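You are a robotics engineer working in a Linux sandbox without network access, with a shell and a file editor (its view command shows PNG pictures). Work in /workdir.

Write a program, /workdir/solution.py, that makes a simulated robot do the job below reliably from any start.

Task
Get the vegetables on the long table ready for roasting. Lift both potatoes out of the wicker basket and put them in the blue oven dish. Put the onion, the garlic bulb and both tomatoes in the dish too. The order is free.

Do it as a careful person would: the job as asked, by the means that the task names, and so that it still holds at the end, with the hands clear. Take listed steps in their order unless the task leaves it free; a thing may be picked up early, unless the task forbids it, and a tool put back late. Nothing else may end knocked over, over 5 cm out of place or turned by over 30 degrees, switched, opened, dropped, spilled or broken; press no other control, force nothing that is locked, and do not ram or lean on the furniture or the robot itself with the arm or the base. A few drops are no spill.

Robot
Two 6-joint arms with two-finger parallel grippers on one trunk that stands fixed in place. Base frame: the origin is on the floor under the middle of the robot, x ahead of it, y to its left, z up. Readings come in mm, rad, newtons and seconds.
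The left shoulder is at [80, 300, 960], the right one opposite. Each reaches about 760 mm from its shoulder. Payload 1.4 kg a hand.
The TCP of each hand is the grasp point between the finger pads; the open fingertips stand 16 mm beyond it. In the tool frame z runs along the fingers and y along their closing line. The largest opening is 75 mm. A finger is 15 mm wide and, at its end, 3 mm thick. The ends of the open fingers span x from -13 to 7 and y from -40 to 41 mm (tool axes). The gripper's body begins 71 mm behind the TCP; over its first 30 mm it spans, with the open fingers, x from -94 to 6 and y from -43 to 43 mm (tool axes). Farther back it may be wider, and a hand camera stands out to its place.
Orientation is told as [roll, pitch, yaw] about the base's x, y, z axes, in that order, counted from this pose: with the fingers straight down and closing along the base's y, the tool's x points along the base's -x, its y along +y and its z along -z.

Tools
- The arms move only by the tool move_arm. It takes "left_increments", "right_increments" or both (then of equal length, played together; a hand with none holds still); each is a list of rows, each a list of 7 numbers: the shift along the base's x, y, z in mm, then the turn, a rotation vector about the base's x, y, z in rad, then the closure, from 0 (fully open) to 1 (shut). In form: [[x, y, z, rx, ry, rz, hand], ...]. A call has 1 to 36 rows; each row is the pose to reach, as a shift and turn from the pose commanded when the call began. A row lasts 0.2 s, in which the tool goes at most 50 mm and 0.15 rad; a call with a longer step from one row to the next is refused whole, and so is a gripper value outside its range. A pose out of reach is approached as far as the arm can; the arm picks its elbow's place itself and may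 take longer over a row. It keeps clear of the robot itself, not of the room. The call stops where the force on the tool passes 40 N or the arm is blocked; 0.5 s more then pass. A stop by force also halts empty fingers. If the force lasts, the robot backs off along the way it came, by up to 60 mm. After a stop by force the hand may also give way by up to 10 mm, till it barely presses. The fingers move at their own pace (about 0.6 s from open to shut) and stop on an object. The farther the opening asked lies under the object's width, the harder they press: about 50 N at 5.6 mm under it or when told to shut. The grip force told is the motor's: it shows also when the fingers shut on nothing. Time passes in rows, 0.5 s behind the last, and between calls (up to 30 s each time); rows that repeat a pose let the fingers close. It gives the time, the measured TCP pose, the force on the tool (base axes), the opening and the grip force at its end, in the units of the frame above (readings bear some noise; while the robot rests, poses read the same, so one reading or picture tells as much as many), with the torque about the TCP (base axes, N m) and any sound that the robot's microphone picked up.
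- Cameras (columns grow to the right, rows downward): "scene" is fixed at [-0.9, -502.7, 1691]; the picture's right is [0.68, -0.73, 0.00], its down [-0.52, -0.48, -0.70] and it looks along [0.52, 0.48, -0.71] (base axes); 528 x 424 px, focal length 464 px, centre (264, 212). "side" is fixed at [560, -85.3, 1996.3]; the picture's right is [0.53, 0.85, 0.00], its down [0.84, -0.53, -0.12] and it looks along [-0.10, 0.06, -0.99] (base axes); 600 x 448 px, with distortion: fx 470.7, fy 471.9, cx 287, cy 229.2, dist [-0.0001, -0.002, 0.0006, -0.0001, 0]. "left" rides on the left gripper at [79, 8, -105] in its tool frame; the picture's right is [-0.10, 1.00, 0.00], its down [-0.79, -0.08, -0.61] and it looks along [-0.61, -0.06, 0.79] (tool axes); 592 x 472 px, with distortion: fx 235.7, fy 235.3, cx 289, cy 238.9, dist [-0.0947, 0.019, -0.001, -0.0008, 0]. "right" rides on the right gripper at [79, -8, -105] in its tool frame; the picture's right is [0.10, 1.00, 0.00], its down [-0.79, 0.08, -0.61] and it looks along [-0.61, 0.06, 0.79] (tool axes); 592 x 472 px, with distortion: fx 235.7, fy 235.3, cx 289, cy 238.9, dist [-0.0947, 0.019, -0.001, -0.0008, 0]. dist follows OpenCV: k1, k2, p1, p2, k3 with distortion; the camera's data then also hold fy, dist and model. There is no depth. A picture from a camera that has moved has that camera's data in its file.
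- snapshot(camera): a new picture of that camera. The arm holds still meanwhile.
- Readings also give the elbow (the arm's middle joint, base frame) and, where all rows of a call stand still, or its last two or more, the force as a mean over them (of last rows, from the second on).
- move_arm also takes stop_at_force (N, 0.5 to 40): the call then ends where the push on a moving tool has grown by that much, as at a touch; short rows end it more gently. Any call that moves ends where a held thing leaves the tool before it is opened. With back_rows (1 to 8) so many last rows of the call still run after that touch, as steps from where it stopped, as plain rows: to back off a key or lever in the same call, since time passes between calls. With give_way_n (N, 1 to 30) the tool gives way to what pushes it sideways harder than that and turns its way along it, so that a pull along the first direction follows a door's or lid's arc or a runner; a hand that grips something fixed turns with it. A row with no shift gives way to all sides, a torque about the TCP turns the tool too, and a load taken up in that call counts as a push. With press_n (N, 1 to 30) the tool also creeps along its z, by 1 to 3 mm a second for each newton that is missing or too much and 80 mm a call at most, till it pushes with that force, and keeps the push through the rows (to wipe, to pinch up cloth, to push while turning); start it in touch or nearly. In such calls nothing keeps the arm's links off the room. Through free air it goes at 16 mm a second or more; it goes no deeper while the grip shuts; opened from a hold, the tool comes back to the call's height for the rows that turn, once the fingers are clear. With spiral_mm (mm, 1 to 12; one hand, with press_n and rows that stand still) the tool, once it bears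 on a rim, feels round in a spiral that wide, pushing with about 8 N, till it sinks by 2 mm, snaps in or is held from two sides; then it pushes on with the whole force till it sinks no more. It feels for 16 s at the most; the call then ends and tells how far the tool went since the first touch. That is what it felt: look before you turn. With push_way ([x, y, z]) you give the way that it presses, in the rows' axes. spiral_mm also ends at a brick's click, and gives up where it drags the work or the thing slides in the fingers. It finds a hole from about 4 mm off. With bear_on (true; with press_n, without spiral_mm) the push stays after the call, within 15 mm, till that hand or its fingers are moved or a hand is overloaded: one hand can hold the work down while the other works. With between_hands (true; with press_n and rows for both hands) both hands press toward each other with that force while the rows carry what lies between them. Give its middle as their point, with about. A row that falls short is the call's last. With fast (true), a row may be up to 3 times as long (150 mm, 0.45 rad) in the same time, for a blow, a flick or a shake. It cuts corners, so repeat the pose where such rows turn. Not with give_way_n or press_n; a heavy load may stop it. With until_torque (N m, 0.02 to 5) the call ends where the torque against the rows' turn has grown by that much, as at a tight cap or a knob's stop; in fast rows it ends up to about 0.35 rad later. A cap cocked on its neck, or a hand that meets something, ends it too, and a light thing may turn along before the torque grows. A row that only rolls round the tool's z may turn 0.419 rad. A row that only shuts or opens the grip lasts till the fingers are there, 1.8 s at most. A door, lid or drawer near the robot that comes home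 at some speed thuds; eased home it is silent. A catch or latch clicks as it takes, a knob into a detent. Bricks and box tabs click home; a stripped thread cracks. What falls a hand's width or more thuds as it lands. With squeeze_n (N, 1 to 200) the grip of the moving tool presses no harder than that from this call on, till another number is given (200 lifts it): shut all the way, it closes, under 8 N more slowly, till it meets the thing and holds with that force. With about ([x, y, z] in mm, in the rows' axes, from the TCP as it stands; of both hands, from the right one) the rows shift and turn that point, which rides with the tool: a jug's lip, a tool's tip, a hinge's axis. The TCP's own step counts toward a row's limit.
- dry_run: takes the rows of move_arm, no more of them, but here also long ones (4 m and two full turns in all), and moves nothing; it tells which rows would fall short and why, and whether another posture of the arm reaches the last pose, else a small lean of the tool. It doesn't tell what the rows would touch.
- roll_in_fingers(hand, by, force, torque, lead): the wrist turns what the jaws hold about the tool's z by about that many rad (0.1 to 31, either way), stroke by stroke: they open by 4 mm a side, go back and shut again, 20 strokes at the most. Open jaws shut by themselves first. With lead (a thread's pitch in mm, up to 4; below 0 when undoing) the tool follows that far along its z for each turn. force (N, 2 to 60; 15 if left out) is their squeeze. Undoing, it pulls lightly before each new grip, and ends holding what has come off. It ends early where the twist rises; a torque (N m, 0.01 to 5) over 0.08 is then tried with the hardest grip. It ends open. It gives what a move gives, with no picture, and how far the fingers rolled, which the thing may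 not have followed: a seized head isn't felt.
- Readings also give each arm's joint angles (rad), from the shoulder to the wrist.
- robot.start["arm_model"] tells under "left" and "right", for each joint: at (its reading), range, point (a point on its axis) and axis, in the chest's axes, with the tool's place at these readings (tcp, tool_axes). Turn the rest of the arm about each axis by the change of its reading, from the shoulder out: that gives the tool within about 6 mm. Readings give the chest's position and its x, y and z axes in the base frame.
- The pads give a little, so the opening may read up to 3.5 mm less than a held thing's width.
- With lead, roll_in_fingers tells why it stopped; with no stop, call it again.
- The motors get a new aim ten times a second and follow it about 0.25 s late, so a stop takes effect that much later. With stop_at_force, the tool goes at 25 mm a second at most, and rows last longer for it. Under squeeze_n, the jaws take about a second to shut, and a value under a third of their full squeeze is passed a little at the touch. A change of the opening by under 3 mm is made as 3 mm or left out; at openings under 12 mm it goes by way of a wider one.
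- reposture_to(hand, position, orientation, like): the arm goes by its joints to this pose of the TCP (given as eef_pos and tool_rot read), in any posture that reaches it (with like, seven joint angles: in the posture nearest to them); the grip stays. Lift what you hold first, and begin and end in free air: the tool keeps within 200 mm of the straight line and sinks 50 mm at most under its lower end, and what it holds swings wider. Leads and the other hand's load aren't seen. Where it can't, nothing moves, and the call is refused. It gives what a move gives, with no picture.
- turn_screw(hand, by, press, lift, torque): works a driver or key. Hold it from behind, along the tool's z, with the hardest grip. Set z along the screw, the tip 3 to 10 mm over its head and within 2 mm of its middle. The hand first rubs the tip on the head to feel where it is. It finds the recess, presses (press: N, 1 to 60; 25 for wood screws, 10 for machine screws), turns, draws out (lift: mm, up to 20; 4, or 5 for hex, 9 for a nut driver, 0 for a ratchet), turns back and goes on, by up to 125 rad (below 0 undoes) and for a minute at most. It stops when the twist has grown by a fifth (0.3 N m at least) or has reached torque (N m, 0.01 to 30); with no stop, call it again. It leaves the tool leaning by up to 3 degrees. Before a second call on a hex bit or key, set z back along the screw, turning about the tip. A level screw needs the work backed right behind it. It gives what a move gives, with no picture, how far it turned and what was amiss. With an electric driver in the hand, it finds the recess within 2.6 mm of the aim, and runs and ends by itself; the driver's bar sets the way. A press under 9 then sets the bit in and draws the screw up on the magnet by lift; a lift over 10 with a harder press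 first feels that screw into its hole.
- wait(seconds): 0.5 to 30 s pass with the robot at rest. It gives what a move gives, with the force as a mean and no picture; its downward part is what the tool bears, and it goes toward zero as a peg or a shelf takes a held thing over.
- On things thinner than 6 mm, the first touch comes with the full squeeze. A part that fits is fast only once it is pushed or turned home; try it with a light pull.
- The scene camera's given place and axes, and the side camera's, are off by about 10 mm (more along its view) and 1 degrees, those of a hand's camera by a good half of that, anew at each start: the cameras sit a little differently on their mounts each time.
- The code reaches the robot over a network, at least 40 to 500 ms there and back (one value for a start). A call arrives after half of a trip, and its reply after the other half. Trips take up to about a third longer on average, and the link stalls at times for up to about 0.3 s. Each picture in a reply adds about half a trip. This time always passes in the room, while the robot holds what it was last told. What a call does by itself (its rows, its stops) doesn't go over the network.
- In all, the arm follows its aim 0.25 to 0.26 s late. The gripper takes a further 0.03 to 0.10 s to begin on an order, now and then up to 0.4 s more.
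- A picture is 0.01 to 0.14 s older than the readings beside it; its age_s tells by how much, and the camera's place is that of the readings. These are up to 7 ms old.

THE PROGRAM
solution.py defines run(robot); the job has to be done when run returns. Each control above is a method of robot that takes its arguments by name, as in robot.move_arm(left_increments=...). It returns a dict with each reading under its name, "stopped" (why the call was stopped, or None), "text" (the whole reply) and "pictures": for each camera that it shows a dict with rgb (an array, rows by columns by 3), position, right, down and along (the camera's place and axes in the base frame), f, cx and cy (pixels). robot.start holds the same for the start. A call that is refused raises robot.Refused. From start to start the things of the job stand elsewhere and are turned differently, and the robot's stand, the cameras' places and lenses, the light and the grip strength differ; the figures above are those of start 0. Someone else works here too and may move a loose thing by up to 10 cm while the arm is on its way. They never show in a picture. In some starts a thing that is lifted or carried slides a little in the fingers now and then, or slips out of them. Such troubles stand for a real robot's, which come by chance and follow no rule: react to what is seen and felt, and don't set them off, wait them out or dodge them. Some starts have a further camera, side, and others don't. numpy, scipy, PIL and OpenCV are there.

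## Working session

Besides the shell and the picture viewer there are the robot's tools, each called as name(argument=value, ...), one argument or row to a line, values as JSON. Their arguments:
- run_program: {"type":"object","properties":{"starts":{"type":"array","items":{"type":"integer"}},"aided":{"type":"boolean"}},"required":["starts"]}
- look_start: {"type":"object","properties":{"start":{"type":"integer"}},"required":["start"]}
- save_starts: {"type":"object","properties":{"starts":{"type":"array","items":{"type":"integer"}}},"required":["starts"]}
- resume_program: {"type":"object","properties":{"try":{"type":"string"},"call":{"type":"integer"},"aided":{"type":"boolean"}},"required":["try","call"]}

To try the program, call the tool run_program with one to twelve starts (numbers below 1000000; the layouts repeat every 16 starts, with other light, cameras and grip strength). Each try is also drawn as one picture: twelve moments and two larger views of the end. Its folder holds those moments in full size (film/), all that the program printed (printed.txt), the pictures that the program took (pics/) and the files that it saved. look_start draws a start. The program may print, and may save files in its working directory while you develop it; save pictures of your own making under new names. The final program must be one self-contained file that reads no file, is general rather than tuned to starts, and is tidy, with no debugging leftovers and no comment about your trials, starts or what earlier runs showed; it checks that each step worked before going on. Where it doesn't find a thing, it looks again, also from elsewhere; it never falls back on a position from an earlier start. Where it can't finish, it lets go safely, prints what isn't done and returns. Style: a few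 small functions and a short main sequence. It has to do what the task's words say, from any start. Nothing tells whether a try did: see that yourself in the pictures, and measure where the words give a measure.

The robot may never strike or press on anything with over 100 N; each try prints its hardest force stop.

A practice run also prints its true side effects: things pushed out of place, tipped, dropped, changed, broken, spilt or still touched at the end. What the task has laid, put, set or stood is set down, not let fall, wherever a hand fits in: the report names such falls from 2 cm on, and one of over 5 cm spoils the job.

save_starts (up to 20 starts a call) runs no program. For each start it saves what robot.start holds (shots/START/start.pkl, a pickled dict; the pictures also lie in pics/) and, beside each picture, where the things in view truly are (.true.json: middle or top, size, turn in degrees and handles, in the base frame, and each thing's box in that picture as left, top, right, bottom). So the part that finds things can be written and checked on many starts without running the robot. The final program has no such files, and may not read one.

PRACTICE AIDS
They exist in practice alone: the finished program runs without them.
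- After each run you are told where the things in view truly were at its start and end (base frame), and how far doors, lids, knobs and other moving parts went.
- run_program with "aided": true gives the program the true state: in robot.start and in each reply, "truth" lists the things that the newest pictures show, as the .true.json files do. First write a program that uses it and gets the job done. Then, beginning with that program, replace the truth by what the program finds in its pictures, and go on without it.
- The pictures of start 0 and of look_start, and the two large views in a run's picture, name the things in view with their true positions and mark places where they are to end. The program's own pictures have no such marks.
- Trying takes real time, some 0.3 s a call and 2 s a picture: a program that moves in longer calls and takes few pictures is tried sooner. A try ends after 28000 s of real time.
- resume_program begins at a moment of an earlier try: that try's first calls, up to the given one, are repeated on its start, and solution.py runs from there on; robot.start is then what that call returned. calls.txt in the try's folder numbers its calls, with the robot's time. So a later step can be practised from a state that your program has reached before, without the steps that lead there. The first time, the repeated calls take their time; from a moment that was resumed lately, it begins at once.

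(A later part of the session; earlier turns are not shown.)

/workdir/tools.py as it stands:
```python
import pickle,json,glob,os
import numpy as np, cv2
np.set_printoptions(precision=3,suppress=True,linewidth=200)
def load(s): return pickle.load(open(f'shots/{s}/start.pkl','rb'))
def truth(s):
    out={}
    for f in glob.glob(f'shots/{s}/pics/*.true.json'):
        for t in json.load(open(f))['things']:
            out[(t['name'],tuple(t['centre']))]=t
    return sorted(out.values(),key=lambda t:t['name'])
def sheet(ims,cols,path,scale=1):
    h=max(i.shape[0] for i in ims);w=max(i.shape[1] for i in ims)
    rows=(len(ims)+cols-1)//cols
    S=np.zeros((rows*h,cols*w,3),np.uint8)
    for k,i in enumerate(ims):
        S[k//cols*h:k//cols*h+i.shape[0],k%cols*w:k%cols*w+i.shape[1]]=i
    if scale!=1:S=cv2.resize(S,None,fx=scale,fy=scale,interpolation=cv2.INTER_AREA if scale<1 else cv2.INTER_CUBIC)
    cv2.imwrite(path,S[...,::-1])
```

View /workdir/v/a.png

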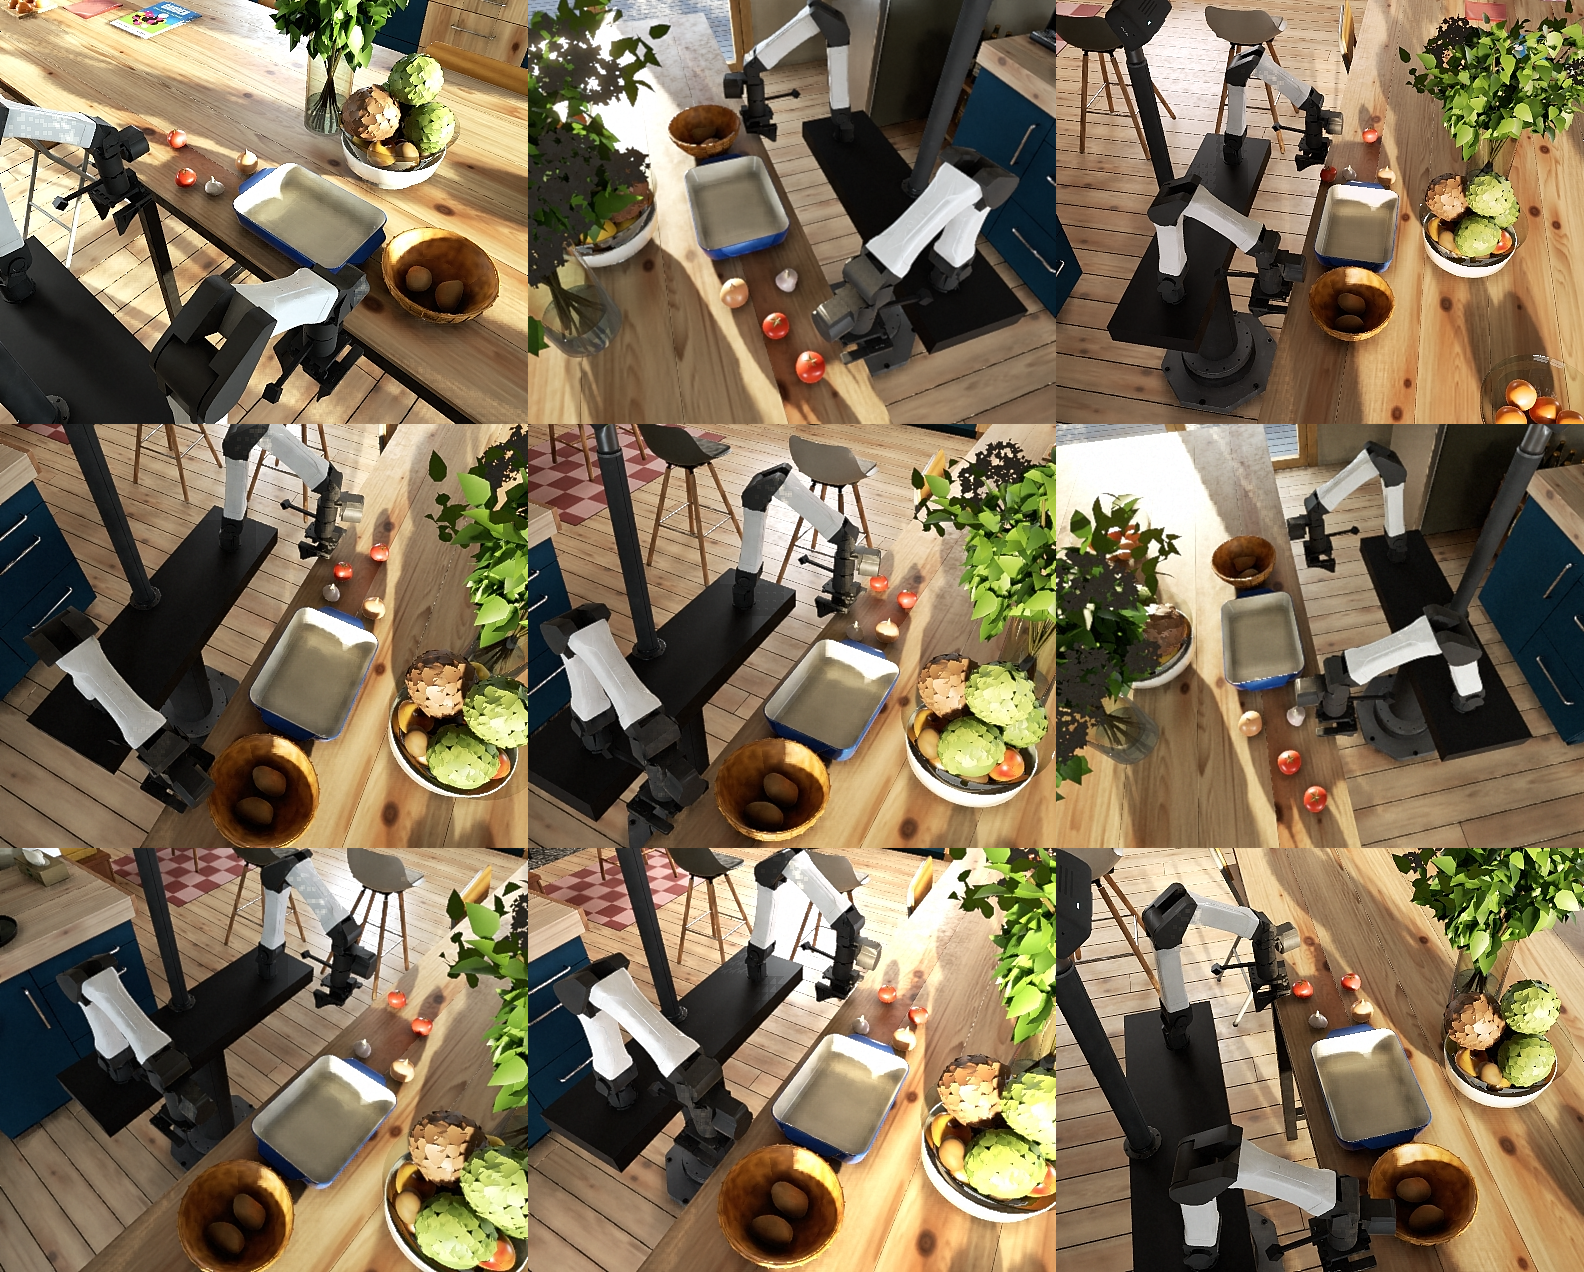

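View /workdir/v/b.png

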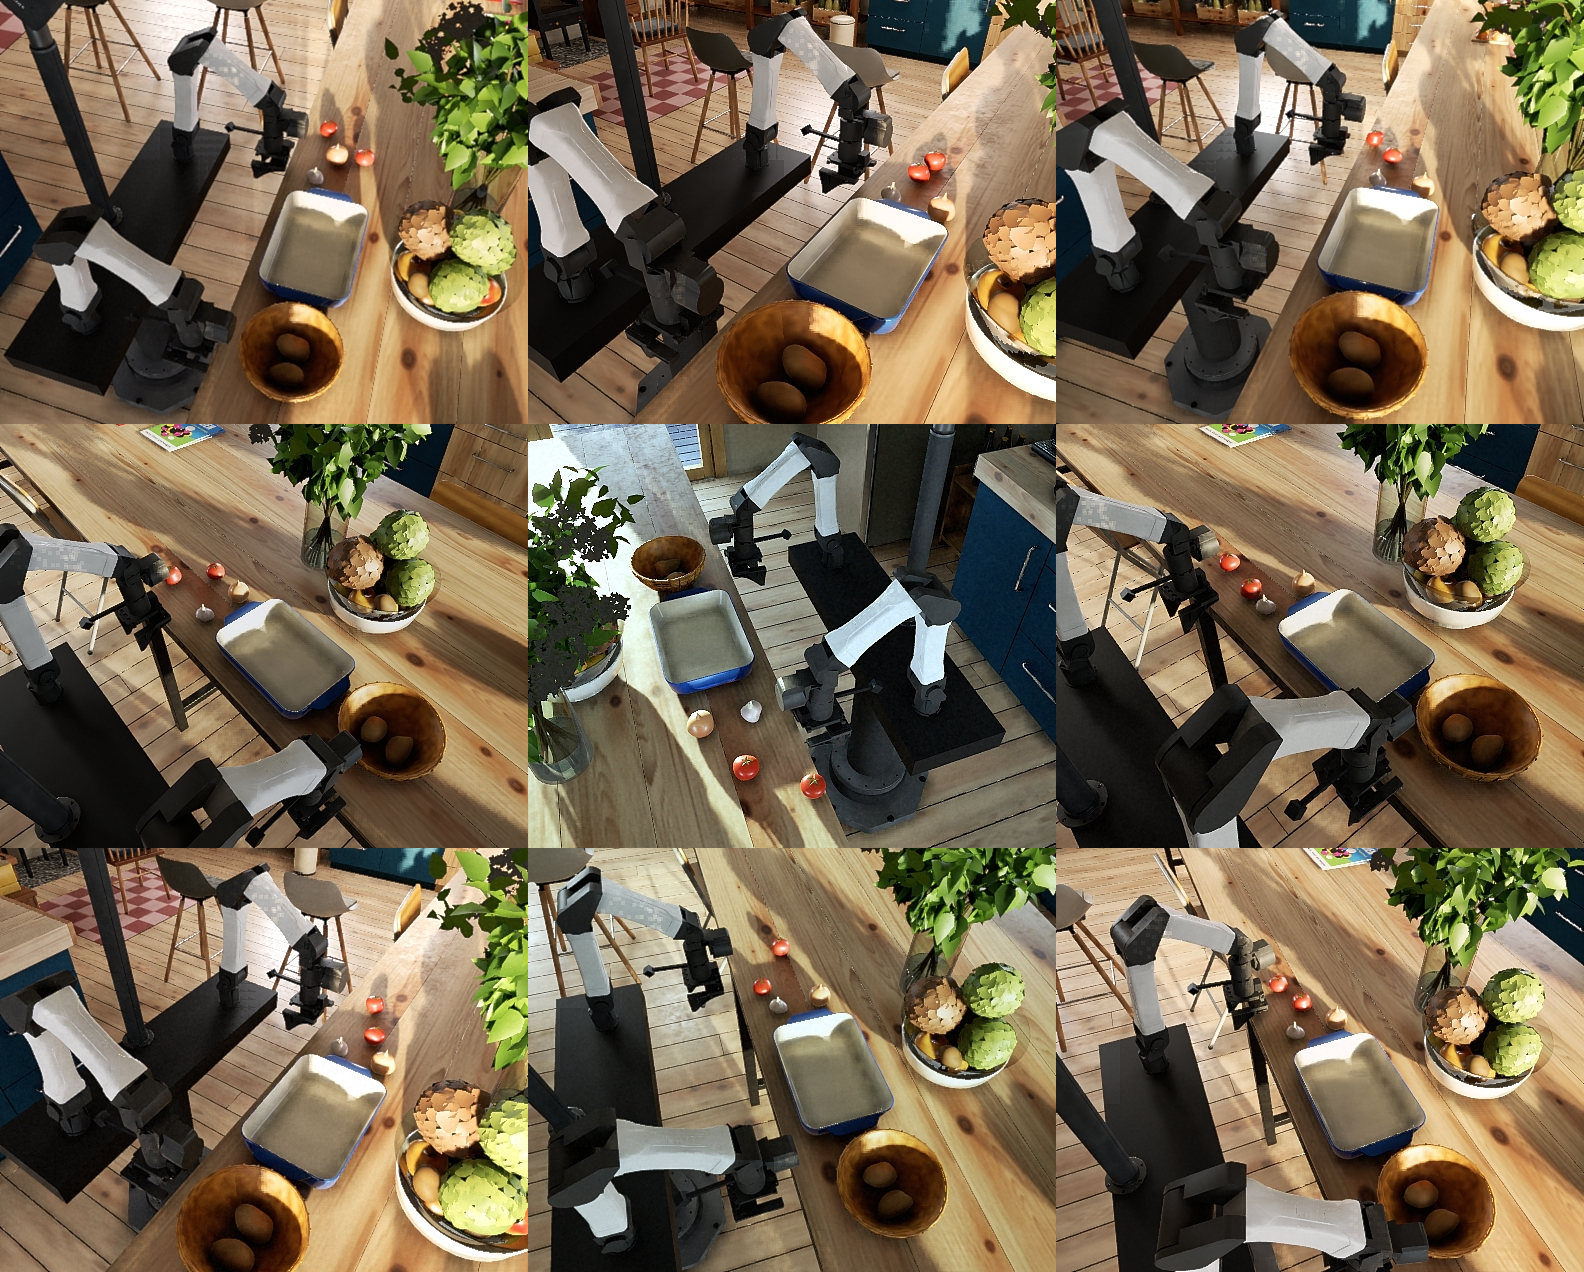

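```bash
cd /workdir; cat > solution.py <<'E'
import numpy as np, pickle, time
from scipy.spatial.transform import Rotation as Rot
np.set_printoptions(precision=2,suppress=True,linewidth=200)
R0=np.diag([-1.,1,-1])
class Arm:
    def __init__(s,robot,side):
        s.r=robot;s.side=side;s.read(robot.start);s.grip=0
    def read(s,d):
        s.d=d
        s.p=np.array(d[s.side+'_eef_pos'],float);s.R=Rot.from_euler('xyz',d[s.side+'_tool_rot']).as_matrix()@R0
    def go(s,p,R,**kw):
        dp=np.array(p)-s.p;w=Rot.from_matrix(R@s.R.T).as_rotvec()
        n=int(max(np.linalg.norm(dp)/35,np.linalg.norm(w)/.12))+1
        rows=[[*(dp*k/n),*(w*k/n),s.grip] for k in range(1,n+1)]
        d=s.r.move_arm(**{s.side+'_increments':rows},**kw);s.read(d)
        print(s.side,'to',np.array(p),'err',s.p-p,np.degrees(Rot.from_matrix(s.R@R.T).as_rotvec()),d['stopped'],d[s.side+'_ft_force'],list(d.get('pictures',{})),d['t'])
        return d
def ori(az,tilt,roll=0):
    return Rot.from_euler('zyz',[roll,-tilt,az],degrees=True).as_matrix()@R0
def run(robot):
    log=[]
    def snap(c,tag):
        d=robot.snapshot(camera=c);log.append((tag,c,d));return d
    L,R=Arm(robot,'left'),Arm(robot,'right')
    for a in (L,R):
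        d=a.go(a.p+[0,0,170],ori(0,0))
    print(d['text']);print(d.keys())
    for a in (L,R):
        d=snap(a.side,'up')
    print(d['text']);print(d.keys(),d['truth'])
    for a,sg in ((L,1),(R,-1)):
        for p,o in (([420,sg*300,1060],ori(0,15)),([400,sg*300,1130],ori(0,20)),([400,sg*300,1060],ori(0,0)),([400,sg*150,1080],ori(-sg*20,15)),([520,sg*300,1060],ori(0,30)),([520,sg*300,1060],ori(0,30,60)),([520,sg*300,1060],ori(0,30,-60)),([350,sg*300,1060],ori(0,0))):
            a.go(p,o);a.go(p,o);snap(a.side,'view')
    L.go([350,130,1080],ori(-25,0,-65));R.go([350,-130,1080],ori(25,0,-25))
    for c in ('left','right','scene','side'):snap(c,'hands')
    L.go([350,130,1080],ori(-25,0,25));R.go([350,-130,1080],ori(25,0,65))
    for c in ('left','right','scene','side'):snap(c,'hands')
    pickle.dump(log,open('log.pkl','wb'))
E
```

```text
(no output)
```

run_program(
  starts=[0],
  aided=true,
)

```text
start 0: the program ran to its end; ended at 52 s after 64 calls; force stops 0; side effects: none; picture: runs/002_start0/film.png
truly, at the start (base frame, mm): potato middle [608.0, -349.0, 933.0], turned 176.0 degrees; oven dish middle [590.0, -80.0, 935.0], turned -90.0 degrees; potato middle [611.0, -412.0, 934.0], turned 177.0 degrees; onion middle [650.0, 170.0, 932.0], turned 180.0 degrees; garlic bulb middle [530.0, 170.0, 925.0], turned 180.0 degrees; tomato middle [600.0, 396.0, 928.0], turned -2.0 degrees; tomato middle [505.0, 245.0, 928.0], turned -56.0 degrees; fruit basket middle [610.0, -380.0, 948.0], turned 180.0 degrees
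truly, at the end (base frame, mm): potato middle [608.0, -349.0, 933.0], turned 176.0 degrees; oven dish middle [590.0, -80.0, 935.0], turned -90.0 degrees; potato middle [611.0, -412.0, 934.0], turned 177.0 degrees; onion middle [650.0, 170.0, 932.0], turned 180.0 degrees; garlic bulb middle [530.0, 170.0, 925.0], turned 180.0 degrees; tomato middle [600.0, 396.0, 928.0], turned -2.0 degrees; tomato middle [505.0, 245.0, 928.0], turned -56.0 degrees; fruit basket middle [610.0, -380.0, 948.0], turned 180.0 degrees
None [-3.3, -1.0, -2.6] [] 16.5
left to [ 520  300 1060] err [ 0.6  0.2 -1.7] [-0.2  -0.05  0.02] None [3.8, 0.4, 1.1] [] 17.3
left to [ 520  300 1060] err [0.1 1.4 1.7] [-1.15  0.83  0.31] None [5.9, 0.2, 2.2] [] 21.5
left to [ 520  300 1060] err [-0.5  0.3  0.9] [-0.08  0.12  0.09] None [5.1, 1.0, 3.3] [] 22.3
left to [ 350  300 1060] err [66.8 -1.   0.8] [  7.08 -10.64 -23.37] None [5.2, -0.4, 3.0] [] 24.4
left to [ 350  300 1060] err [61.6 -1.2 -0.4] [  6.67 -10.13 -21.8 ] None [4.1, 0.0, 2.9] [] 25.1
right to [ 420 -300 1060] err [-3.   1.1  1. ] [ 0.    0.39 -0.11] None [0.2, -0.3, 0.4] [] 26.6
right to [ 420 -300 1060] err [-0.5  0.1  0.8] [-0.   -0.01 -0.23] None [-4.7, -0.8, -3.6] [] 27.3
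right to [ 400 -300 1130] err [ 13.9  -0.6 -40.4] [-0.1   2.47 -0.27] None [6.0, 0.0, 3.5] [] 28.4
right to [ 400 -300 1130] err [ 13.1  -0.7 -38.5] [-0.1   2.41 -0.27] None [0.5, 0.6, -2.1] [] 29.2
right to [ 400 -300 1060] err [10.8 -0.9 33.5] [ -0.16 -17.93  -0.3 ] None [-3.9, 1.2, -3.7] [] 30.0
right to [ 400 -300 1060] err [10.1 -0.6 32.5] [ -0.14 -17.7   -0.19] None [2.7, 0.4, 1.9] [] 30.8
right to [ 400 -150 1080] err [  0.1 -42.5   2.7] [ 0.54 -0.98 -5.33] None [-9.0, -2.8, -6.9] [] 32.5
right to [ 400 -150 1080] err [ -0.9 -20.7   0. ] [ 0.16 -0.99 -2.23] None [0.9, 0.1, 0.8] [] 33.4
right to [ 520 -300 1060] err [-2.6  2.3 -0.5] [-0.15  0.32 -0.49] None [3.4, 1.1, 1.6] [] 35.5
right to [ 520 -300 1060] err [1.3 0.7 1.1] [ 0.1  -0.19 -0.06] None [1.8, 0.1, 1.7] [] 36.2
right to [ 520 -300 1060] err [ 3.  -4.2 -6.8] [ 0.23  1.04 -0.26] None [6.5, 1.0, 3.7] [] 38.7
right to [ 520 -300 1060] err [ 0.6  1.7 -0.9] [-0.09 -0.1   0.3 ] None [6.0, -0.1, 2.3] [] 39.4
right to [ 520 -300 1060] err [-0.5  1.6  0.6] [-1.02  1.08  0.15] None [5.4, 0.1, 2.8] [] 43.7
right to [ 520 -300 1060] err [-0.4 -0.8 -0.1] [-0.    0.35 -0.01] None [6.0, 0.0, 2.0] [] 44.4
right to [ 350 -300 1060] err [64.1 -2.1  1.4] [  6.9  -10.51 -22.31] None [-1.5, 0.2, -1.2] [] 46.5
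right to [ 350 -300 1060] err [59.9 -1.  -0.1] [  6.54 -10.06 -21.3 ] None [4.1, -1.3, 2.2] [] 47.3
left to [ 350  130 1080] err [ 55.7 156.4 -20.5] [ -2.81 -11.62  62.74] None [2.9, -0.7, 2.4] [] 48.3
right to [ 350 -130 1080] err [  52.1 -151.5  -20.9] [  5.96  -9.32 -18.32] None [5.1, -0.1, 3.1] [] 49.1
left to [ 350  130 1080] err [ 54.2 149.6 -20.6] [  5.97  -9.8  -27.02] None [7.7, 0.5, 4.7] [] 50.2
right to [ 350 -130 1080] err [  47.9 -142.   -21.4] [  11.86   -2.73 -101.57] None [3.4, -0.3, 1.9] [] 51.2
```

```bash
cd /workdir; ls runs/002_start0 runs/002_start0/pics | head -80; cut -c1-900 runs/002_start0/printed.txt | head -70; head -20 runs/002_start0/calls.txt | cut -c1-300
```

```text
runs/002_start0:
calls.txt
film
film.png
log.pkl
pics
printed.txt
solution.py

runs/002_start0/pics:
000_left.json
000_left.png
000_right.json
000_right.png
000_scene.json
000_scene.png
000_side.json
000_side.png
003_left.json
003_left.png
004_right.json
004_right.png
008_left.json
008_left.png
011_left.json
011_left.png
014_left.json
014_left.png
018_left.json
018_left.png
021_left.json
021_left.png
025_left.json
025_left.png
029_left.json
029_left.png
032_left.json
032_left.png
036_right.json
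036_right.png
039_right.json
039_right.png
042_right.json
042_right.png
046_right.json
046_right.png
049_right.json
049_right.png
053_right.json
053_right.png
057_right.json
057_right.png
060_right.json
060_right.png
064_left.json
064_left.png
065_right.json
065_right.png
066_scene.json
066_scene.png
067_side.json
067_side.png
070_left.json
070_left.png
071_right.json
071_right.png
072_scene.json
072_scene.png
073_side.json
073_side.png
left to [ 305.6  299.9 1053.9] err [ -0.9  -1.2 -21.7] [ 0.29 -0.12 -0.29] None [-4.7, 1.5, -4.6] [] 1.6
right to [ 305.4 -299.6 1054.3] err [ -0.5   0.3 -21.8] [ 0.23 -0.06  0.29] None [-1.9, -1.3, -1.3] [] 3.2
t: 3.2
left_eef_pos: [304.9, 299.0, 1032.7]
left_tool_rot: [0.005, -0.002, -0.005]
left_ft_force: [-2.9, 0.2, -2.9]
left_moment: [-0.02, -0.02, -0.01]
left_grip_width: 75.2
left_grip_force: 0.0
left_joint angles: [0.007, 0.08, 0.0, 1.531, 1.527, 1.576, 0.002]
left_elbow: [100.9, 300.0, 1223.0]
right_eef_pos: [304.9, -299.3, 1032.5]
right_tool_rot: [0.004, -0.001, 0.005]
right_ft_force: [-1.9, -1.3, -1.3]
right_moment: [0.07, 0.03, 0.07]
right_grip_width: 75.2
right_grip_force: 0.0
right_joint angles: [0.002, 0.08, 0.0, 1.531, 1.527, 1.567, -0.003]
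right_elbow: [101.0, -300.0, 1223.0]
right hand out of reach, approached as far as the arm can: row 5 (row 5: joint 4 at its end (1 is at the shoulder); short by 21.0 mm and 0.0 rad)
right joints allow a turn about the tool's z of: [2.094, -2.094]
chest position: [-0.1, 0.2, 960.1]
chest axes: [[1.0, 0.0, 0.0], [0.0, 1.0, 0.0], [0.0, 0.0, 1.0]]
dict_keys(['stopped', 'text', 't', 'left_eef_pos', 'left_tool_rot', 'left_ft_force', 'left_moment', 'left_grip_width', 'left_grip_force', 'left_joint angles', 'left_elbow', 'right_eef_pos', 'right_tool_rot', 'right_ft_force', 'right_moment', 'right_grip_width', 'right_grip_force', 'right_joint angles', 'right_elbow', 'right hand out of reach, approached as far as the arm can', "right joints allow a turn about the tool's z of", 'chest position', 'chest axes', 'truth', 'pictures'])
taken
dict_keys(['stopped', 'text', 'taken', 'truth', 'pictures']) [{'name': 'potato', 'centre': [608.0, -349.0, 933.0], 'size': [75.0, 50.0, 44.0], 'yaw': 176.0, 'tilt': 2, 'foot_top_z': [910.0, 956.0]}, {'name': 'oven dish', 'centre': [590.0, -80.0, 935.0], 'size': [350.0, 220.0, 60.0], 'yaw': -90.0, 'tilt': 0, 'foot_top_z': [905.0, 965.0], 'handles': [[590.0, 87.0, 961.0], [590.0, -247.0, 961.0]]}, {'name': 'potato', 'centre': [611.0, -412.0, 934.0], 'size': [76.0, 50.0, 44.0], 'yaw': 177.0, 'tilt': 6, 'foot_top_z': [909.0, 958.0]}, {'name': 'onion', 'centre': [650.0, 170.0, 932.0], 'size': [60.0, 61.0, 54.0], 'yaw': 180.0, 'tilt': 0, 'foot_top_z': [905.0, 959.0]}, {'name': 'garlic bulb', 'centre': [530.0, 170.0, 925.0], 'size': [49.0, 49.0, 40.0], 'yaw': 180.0, 'tilt': 0, 'foot_top_z': [905.0, 945.0]}, {'name': 'tomato', 'centre': [600.0, 396.0, 928.0], 'size': [55.0, 54.0, 46.0], 'yaw': -
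left to [ 420  300 1060] err [-2.1 -0.1  0.6] [-0.11  0.22  0.09] None [-0.4, -1.2, -0.1] [] 4.8
left to [ 420  300 1060] err [0.3 0.1 0.4] [-0.11 -0.01  0.08] None [-4.0, 0.0, -2.8] [] 5.6
left to [ 400  300 1130] err [ 14.3   0.7 -43.1] [-0.11  2.93  0.14] None [-4.6, -1.0, -5.3] [] 6.6
left to [ 400  300 1130] err [ 12.3   0.6 -36.9] [-0.11  1.89  0.19] None [3.6, -0.2, 1.7] [] 7.4
left to [ 400  300 1060] err [12.   0.5 32.8] [ -0.08 -17.99   0.21] None [3.9, -0.6, 3.3] [] 8.2
left to [ 400  300 1060] err [10.3  0.4 32.2] [ -0.1  -17.48   0.1 ] None [0.8, -0.1, -0.3] [] 9.0
left to [ 400  150 1080] err [-1.8 31.7 -0.4] [-0.37 -0.43  3.84] None [-6.5, 2.4, -6.0] [] 10.7
left to [ 400  150 1080] err [-2.2 20.7 -1.3] [-0.21 -0.61  2.58] None [-3.5, 2.6, -3.5] [] 11.4
left to [ 520  300 1060] err [-0.2 -1.7  1.2] [ 0.35 -0.42 -0.03] None [-8.0, -0.4, -5.2] [] 13.3
left to [ 520  300 1060] err [ 1.7 -0.6 -0.4] [ 0.1  -0.19  0.17] None [-10.3, -0.3, -6.2] [] 14.0
left to [ 520  300 1060] err [ 1.3 -0.6 -6.8] [-0.15  0.55 -0.65] None [-3.3, -1.0, -2.6] [] 16.5
left to [ 520  300 1060] err [ 0.6  0.2 -1.7] [-0.2  -0.05  0.02] None [3.8, 0.4, 1.1] [] 17.3
left to [ 520  300 1060] err [0.1 1.4 1.7] [-1.15  0.83  0.31] None [5.9, 0.2, 2.2] [] 21.5
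left to [ 520  300 1060] err [-0.5  0.3  0.9] [-0.08  0.12  0.09] None [5.1, 1.0, 3.3] [] 22.3
left to [ 350  300 1060] err [66.8 -1.   0.8] [  7.08 -10.64 -23.37] None [5.2, -0.4, 3.0] [] 24.4
left to [ 350  300 1060] err [61.6 -1.2 -0.4] [  6.67 -10.13 -21.8 ] None [4.1, 0.0, 2.9] [] 25.1
right to [ 420 -300 1060] err [-3.   1.1  1. ] [ 0.    0.39 -0.11] None [0.2, -0.3, 0.4] [] 26.6
right to [ 420 -300 1060] err [-0.5  0.1  0.8] [-0.   -0.01 -0.23] None [-4.7, -0.8, -3.6] [] 27.3
right to [ 400 -300 1130] err [ 13.9  -0.6 -40.4] [-0.1   2.47 -0.27] None [6.0, 0.0, 3.5] [] 28.4
right to [ 400 -300 1130] err [ 13.1  -0.7 -38.5] [-0.1   2.41 -0.27] None [0.5, 0.6, -2.1] [] 29.2
right to [ 400 -300 1060] err [10.8 -0.9 33.5] [ -0.16 -17.93  -0.3 ] None [-3.9, 1.2, -3.7] [] 30.0
right to [ 400 -300 1060] err [10.1 -0.6 32.5] [ -0.14 -17.7   -0.19] None [2.7, 0.4, 1.9] [] 30.8
right to [ 400 -150 1080] err [  0.1 -42.5   2.7] [ 0.54 -0.98 -5.33] None [-9.0, -2.8, -6.9] [] 32.5
right to [ 400 -150 1080] err [ -0.9 -20.7   0. ] [ 0.16 -0.99 -2.23] None [0.9, 0.1, 0.8] [] 33.4
right to [ 520 -300 1060] err [-2.6  2.3 -0.5] [-0.15  0.32 -0.49] None [3.4, 1.1, 1.6] [] 35.5
right to [ 520 -300 1060] err [1.3 0.7 1.1] [ 0.1  -0.19 -0.06] None [1.8, 0.1, 1.7] [] 36.2
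right to [ 520 -300 1060] err [ 3.  -4.2 -6.8] [ 0.23  1.04 -0.26] None [6.5, 1.0, 3.7] [] 38.7
right to [ 520 -300 1060] err [ 0.6  1.7 -0.9] [-0.09 -0.1   0.3 ] None [6.0, -0.1, 2.3] [] 39.4
right to [ 520 -300 1060] err [-0.5  1.6  0.6] [-1.02  1.08  0.15] None [5.4, 0.1, 2.8] [] 43.7
right to [ 520 -300 1060] err [-0.4 -0.8 -0.1] [-0.    0.35 -0.01] None [6.0, 0.0, 2.0] [] 44.4
right to [ 350 -300 1060] err [64.1 -2.1  1.4] [  6.9  -10.51 -22.31] None [-1.5, 0.2, -1.2] [] 46.5
right to [ 350 -300 1060] err [59.9 -1.  -0.1] [  6.54 -10.06 -21.3 ] None [4.1, -1.3, 2.2] [] 47.3
left to [ 350  130 1080] err [ 55.7 156.4 -20.5] [ -2.81 -11.62  62.74] None [2.9, -0.7, 2.4] [] 48.3
right to [ 350 -130 1080] err [  52.1 -151.5  -20.9] [  5.96  -9.32 -18.32] None [5.1, -0.1, 3.1] [] 49.1
left to [ 350  130 1080] err [ 54.2 149.6 -20.6] [  5.97  -9.8  -27.02] None [7.7, 0.5, 4.7] [] 50.2
right to [ 350 -130 1080] err [  47.9 -142.   -21.4] [  11.86   -2.73 -101.57] None [3.4, -0.3, 1.9] [] 51.2
1 1.6 s move_arm
2 3.2 s move_arm
3 3.2 s snapshot
4 3.3 s snapshot
5 4.8 s move_arm
6 5.6 s move_arm
7 5.6 s snapshot
8 6.6 s move_arm
9 7.4 s move_arm
10 7.4 s snapshot
11 8.2 s move_arm
12 9.0 s move_arm
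13 9.1 s snapshot
14 10.7 s move_arm
15 11.4 s move_arm
16 11.5 s snapshot
17 13.3 s move_arm
18 14.0 s move_arm
19 14.1 s snapshot
20 16.5 s move_arm
```

```bash
cd /workdir; python3 -c "
from tools import *
log=pickle.load(open('runs/002_start0/log.pkl','rb'))
ims=[d['pictures'][c]['rgb'] for t,c,d in log]
print([(i,t,c) for i,(t,c,d) in enumerate(log)])
sheet([ims[i] for i in (0,2,5,6,7,8)],3,'v/a.png')
sheet([ims[i] for i in (1,10,13,14,15,16)],3,'v/b.png')
print(log[2][2]['truth'])
print({k:v for k,v in log[2][2]['pictures']['left'].items() if k!='rgb'})
"
```

```text
[(0, 'up', 'left'), (1, 'up', 'right'), (2, 'view', 'left'), (3, 'view', 'left'), (4, 'view', 'left'), (5, 'view', 'left'), (6, 'view', 'left'), (7, 'view', 'left'), (8, 'view', 'left'), (9, 'view', 'left'), (10, 'view', 'right'), (11, 'view', 'right'), (12, 'view', 'right'), (13, 'view', 'right'), (14, 'view', 'right'), (15, 'view', 'right'), (16, 'view', 'right'), (17, 'view', 'right'), (18, 'hands', 'left'), (19, 'hands', 'right'), (20, 'hands', 'scene'), (21, 'hands', 'side'), (22, 'hands', 'left'), (23, 'hands', 'right'), (24, 'hands', 'scene'), (25, 'hands', 'side')]
[{'name': 'potato', 'centre': [608.0, -349.0, 933.0], 'size': [75.0, 50.0, 44.0], 'yaw': 176.0, 'tilt': 2, 'foot_top_z': [910.0, 956.0]}, {'name': 'oven dish', 'centre': [590.0, -80.0, 935.0], 'size': [350.0, 220.0, 60.0], 'yaw': -90.0, 'tilt': 0, 'foot_top_z': [905.0, 965.0], 'handles': [[590.0, 87.0, 961.0], [590.0, -247.0, 961.0]]}, {'name': 'potato', 'centre': [611.0, -412.0, 934.0], 'size': [76.0, 50.0, 44.0], 'yaw': 177.0, 'tilt': 6, 'foot_top_z': [909.0, 958.0]}, {'name': 'onion', 'centre': [650.0, 170.0, 932.0], 'size': [60.0, 61.0, 54.0], 'yaw': 180.0, 'tilt': 0, 'foot_top_z': [905.0, 959.0]}, {'name': 'garlic bulb', 'centre':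 [530.0, 170.0, 925.0], 'size': [49.0, 49.0, 40.0], 'yaw': 180.0, 'tilt': 0, 'foot_top_z': [905.0, 945.0]}, {'name': 'tomato', 'centre': [600.0, 396.0, 928.0], 'size': [55.0, 54.0, 46.0], 'yaw': -2.0, 'tilt': 0, 'foot_top_z': [905.0, 951.0]}, {'name': 'tomato', 'centre': [505.0, 245.0, 928.0], 'size': [55.0, 55.0, 46.0], 'yaw': -56.0, 'tilt': 0, 'foot_top_z': [905.0, 951.0]}, {'name': 'fruit basket', 'centre': [610.0, -380.0, 948.0], 'size': [208.0, 203.0, 87.0], 'yaw': 180.0, 'tilt': 0, 'foot_top_z': [905.0, 992.0]}]
{'position': array([ 316.5,  308. , 1140.9]), 'right': array([0.093, 0.995, 0.021]), 'down': array([ 0.602, -0.073,  0.795]), 'along': array([ 0.793, -0.061, -0.606]), 'f': 235.7, 'cx': 289.0, 'cy': 238.9, 'fy': 235.3, 'dist': array([-0.095,  0.019, -0.001, -0.001,  0.   ]), 'model': 'radial', 'age_s': 0.094}
```

View /workdir/v/a.png

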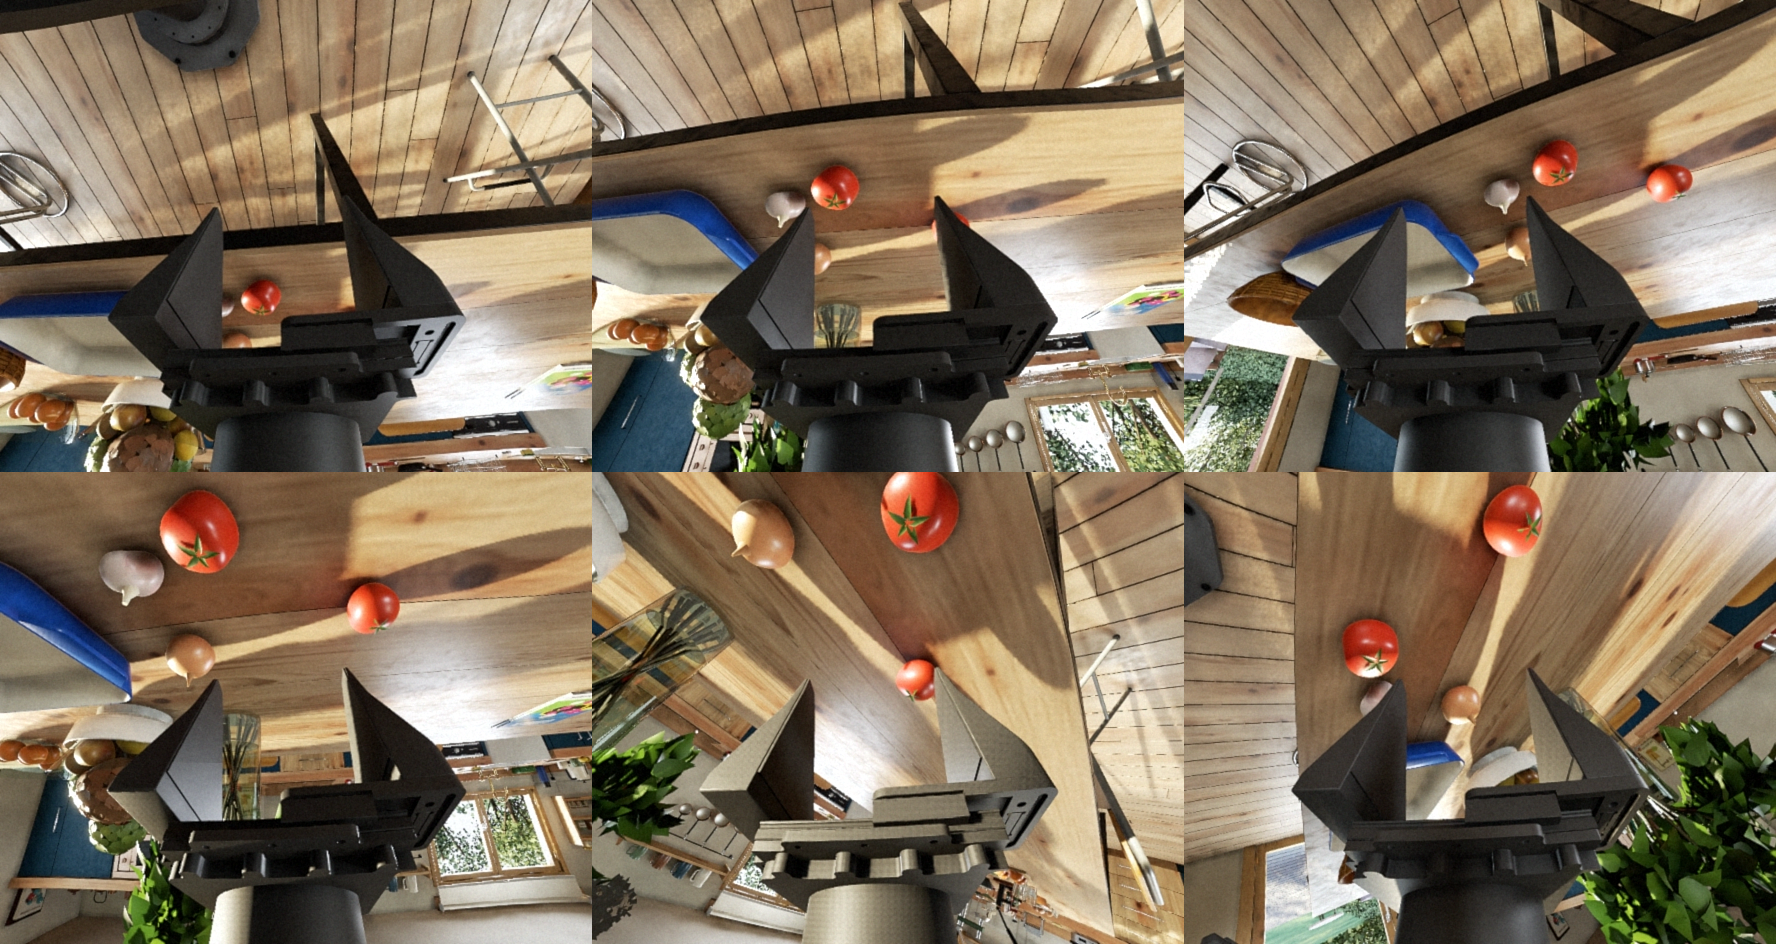

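View /workdir/v/b.png

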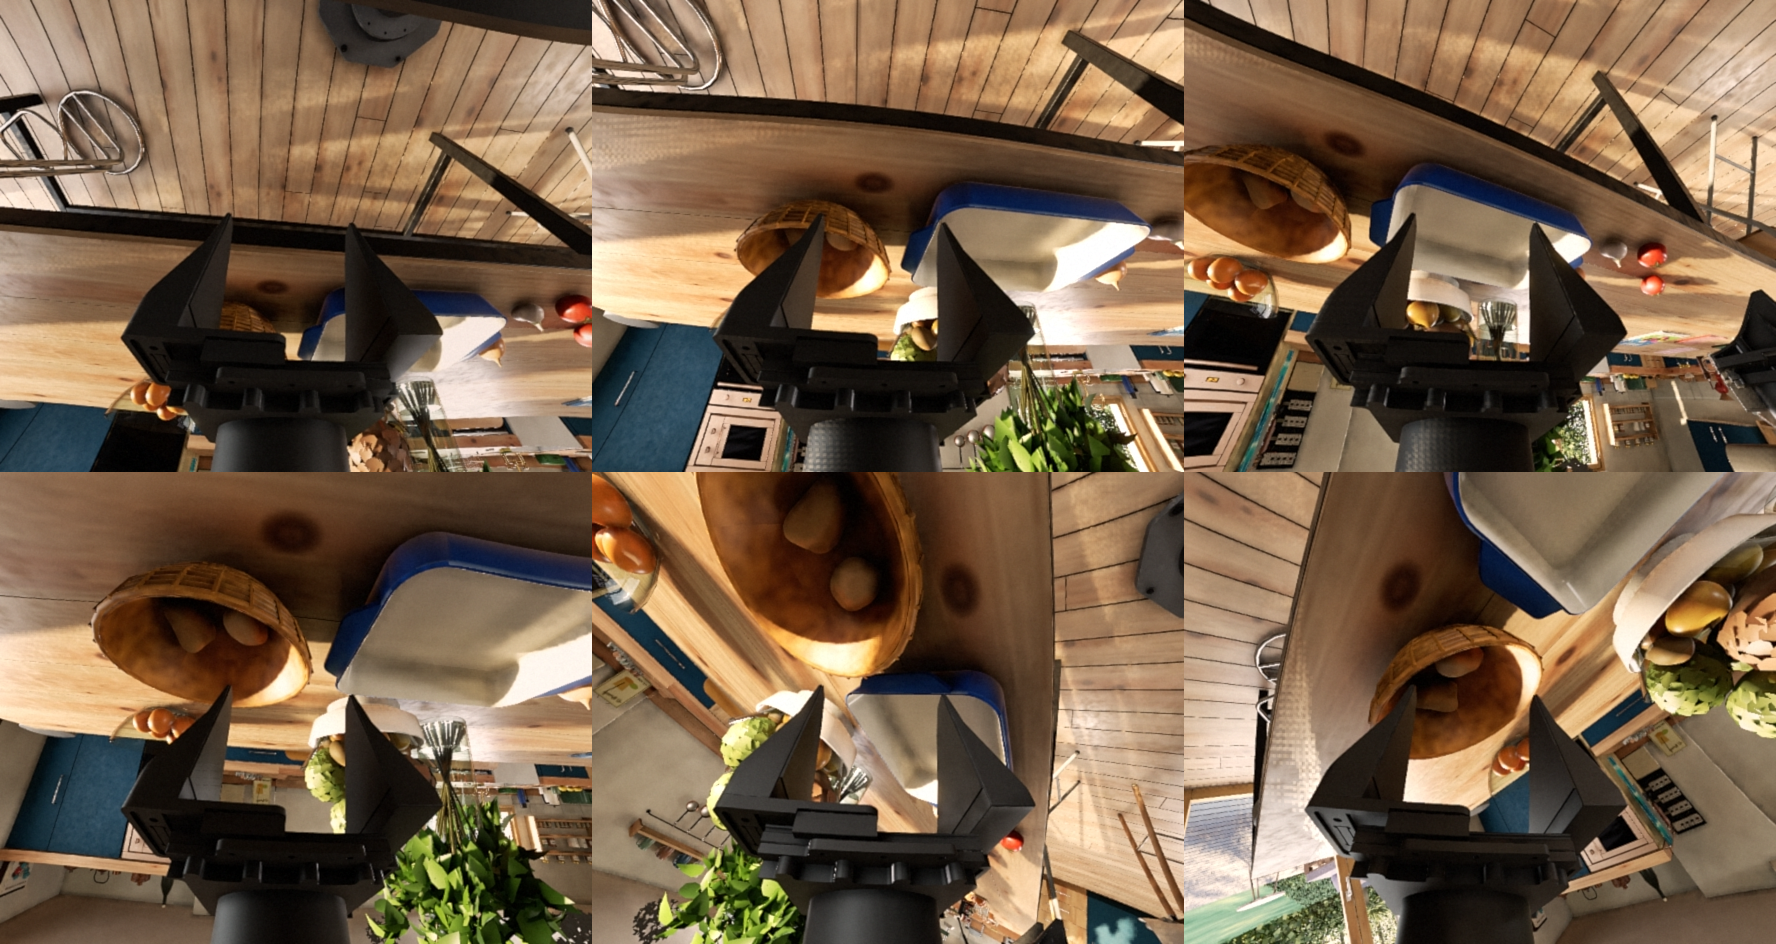

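```bash
cd /workdir; cat >> tools.py <<'E'
def project(pic,P):
    P=np.asarray(P,float)-pic['position']
    x,y,z=P@pic['right'],P@pic['down'],P@pic['along']
    x,y=x/z,y/z
    k1,k2,p1,p2,k3=pic.get('dist',np.zeros(5));r=x*x+y*y;g=1+k1*r+k2*r*r+k3*r**3
    x,y=x*g+2*p1*x*y+p2*(r+2*x*x),y*g+p1*(r+2*y*y)+2*p2*x*y
    return np.stack([pic['cx']+pic['f']*x,pic['cy']+pic.get('fy',pic['f'])*y],-1)
def patch(pic,c,half=130,n=200):
    c=np.array(c,float);w=c-pic['position'];w/=np.linalg.norm(w)
    u=np.cross(w,[0,0,1.]);u/=np.linalg.norm(u);v=np.cross(w,u)
    s=np.linspace(-half,half,n)
    uv=project(pic,c+s[None,:,None]*u+s[:,None,None]*v).astype(np.float32)
    return cv2.remap(pic['rgb'],uv[...,0],uv[...,1],cv2.INTER_CUBIC)
def chan(im):
    f=cv2.GaussianBlur(im.astype(np.float32),(0,0),1.2)+6
    l=np.log(f);g=lambda a,lo,hi:np.repeat(np.clip((a-lo)/(hi-lo)*255,0,255).astype(np.uint8)[...,None],3,2)
    return [im,g(l.mean(2),2,5.5),g(l[...,0]-l[...,1],0,1.2),g(l[...,1]-l[...,2],0,1.5)]
E
python3 -c "
from tools import *
log=pickle.load(open('runs/002_start0/log.pkl','rb'))
ims=[]
for i in (14,15):
    p=log[i][2]['pictures']['right'];ims+=chan(patch(p,[610,-380,940],110))
for s in (0,1,2,5,8,9,10,13,14,3):
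    b=[t for t in truth(s) if 'basket' in t['name']][0]['centre']
    ims+=chan(patch(load(s)['pictures']['scene'],b))
sheet(ims,8,'v/a.png')
"
```

```text
(no output)
```

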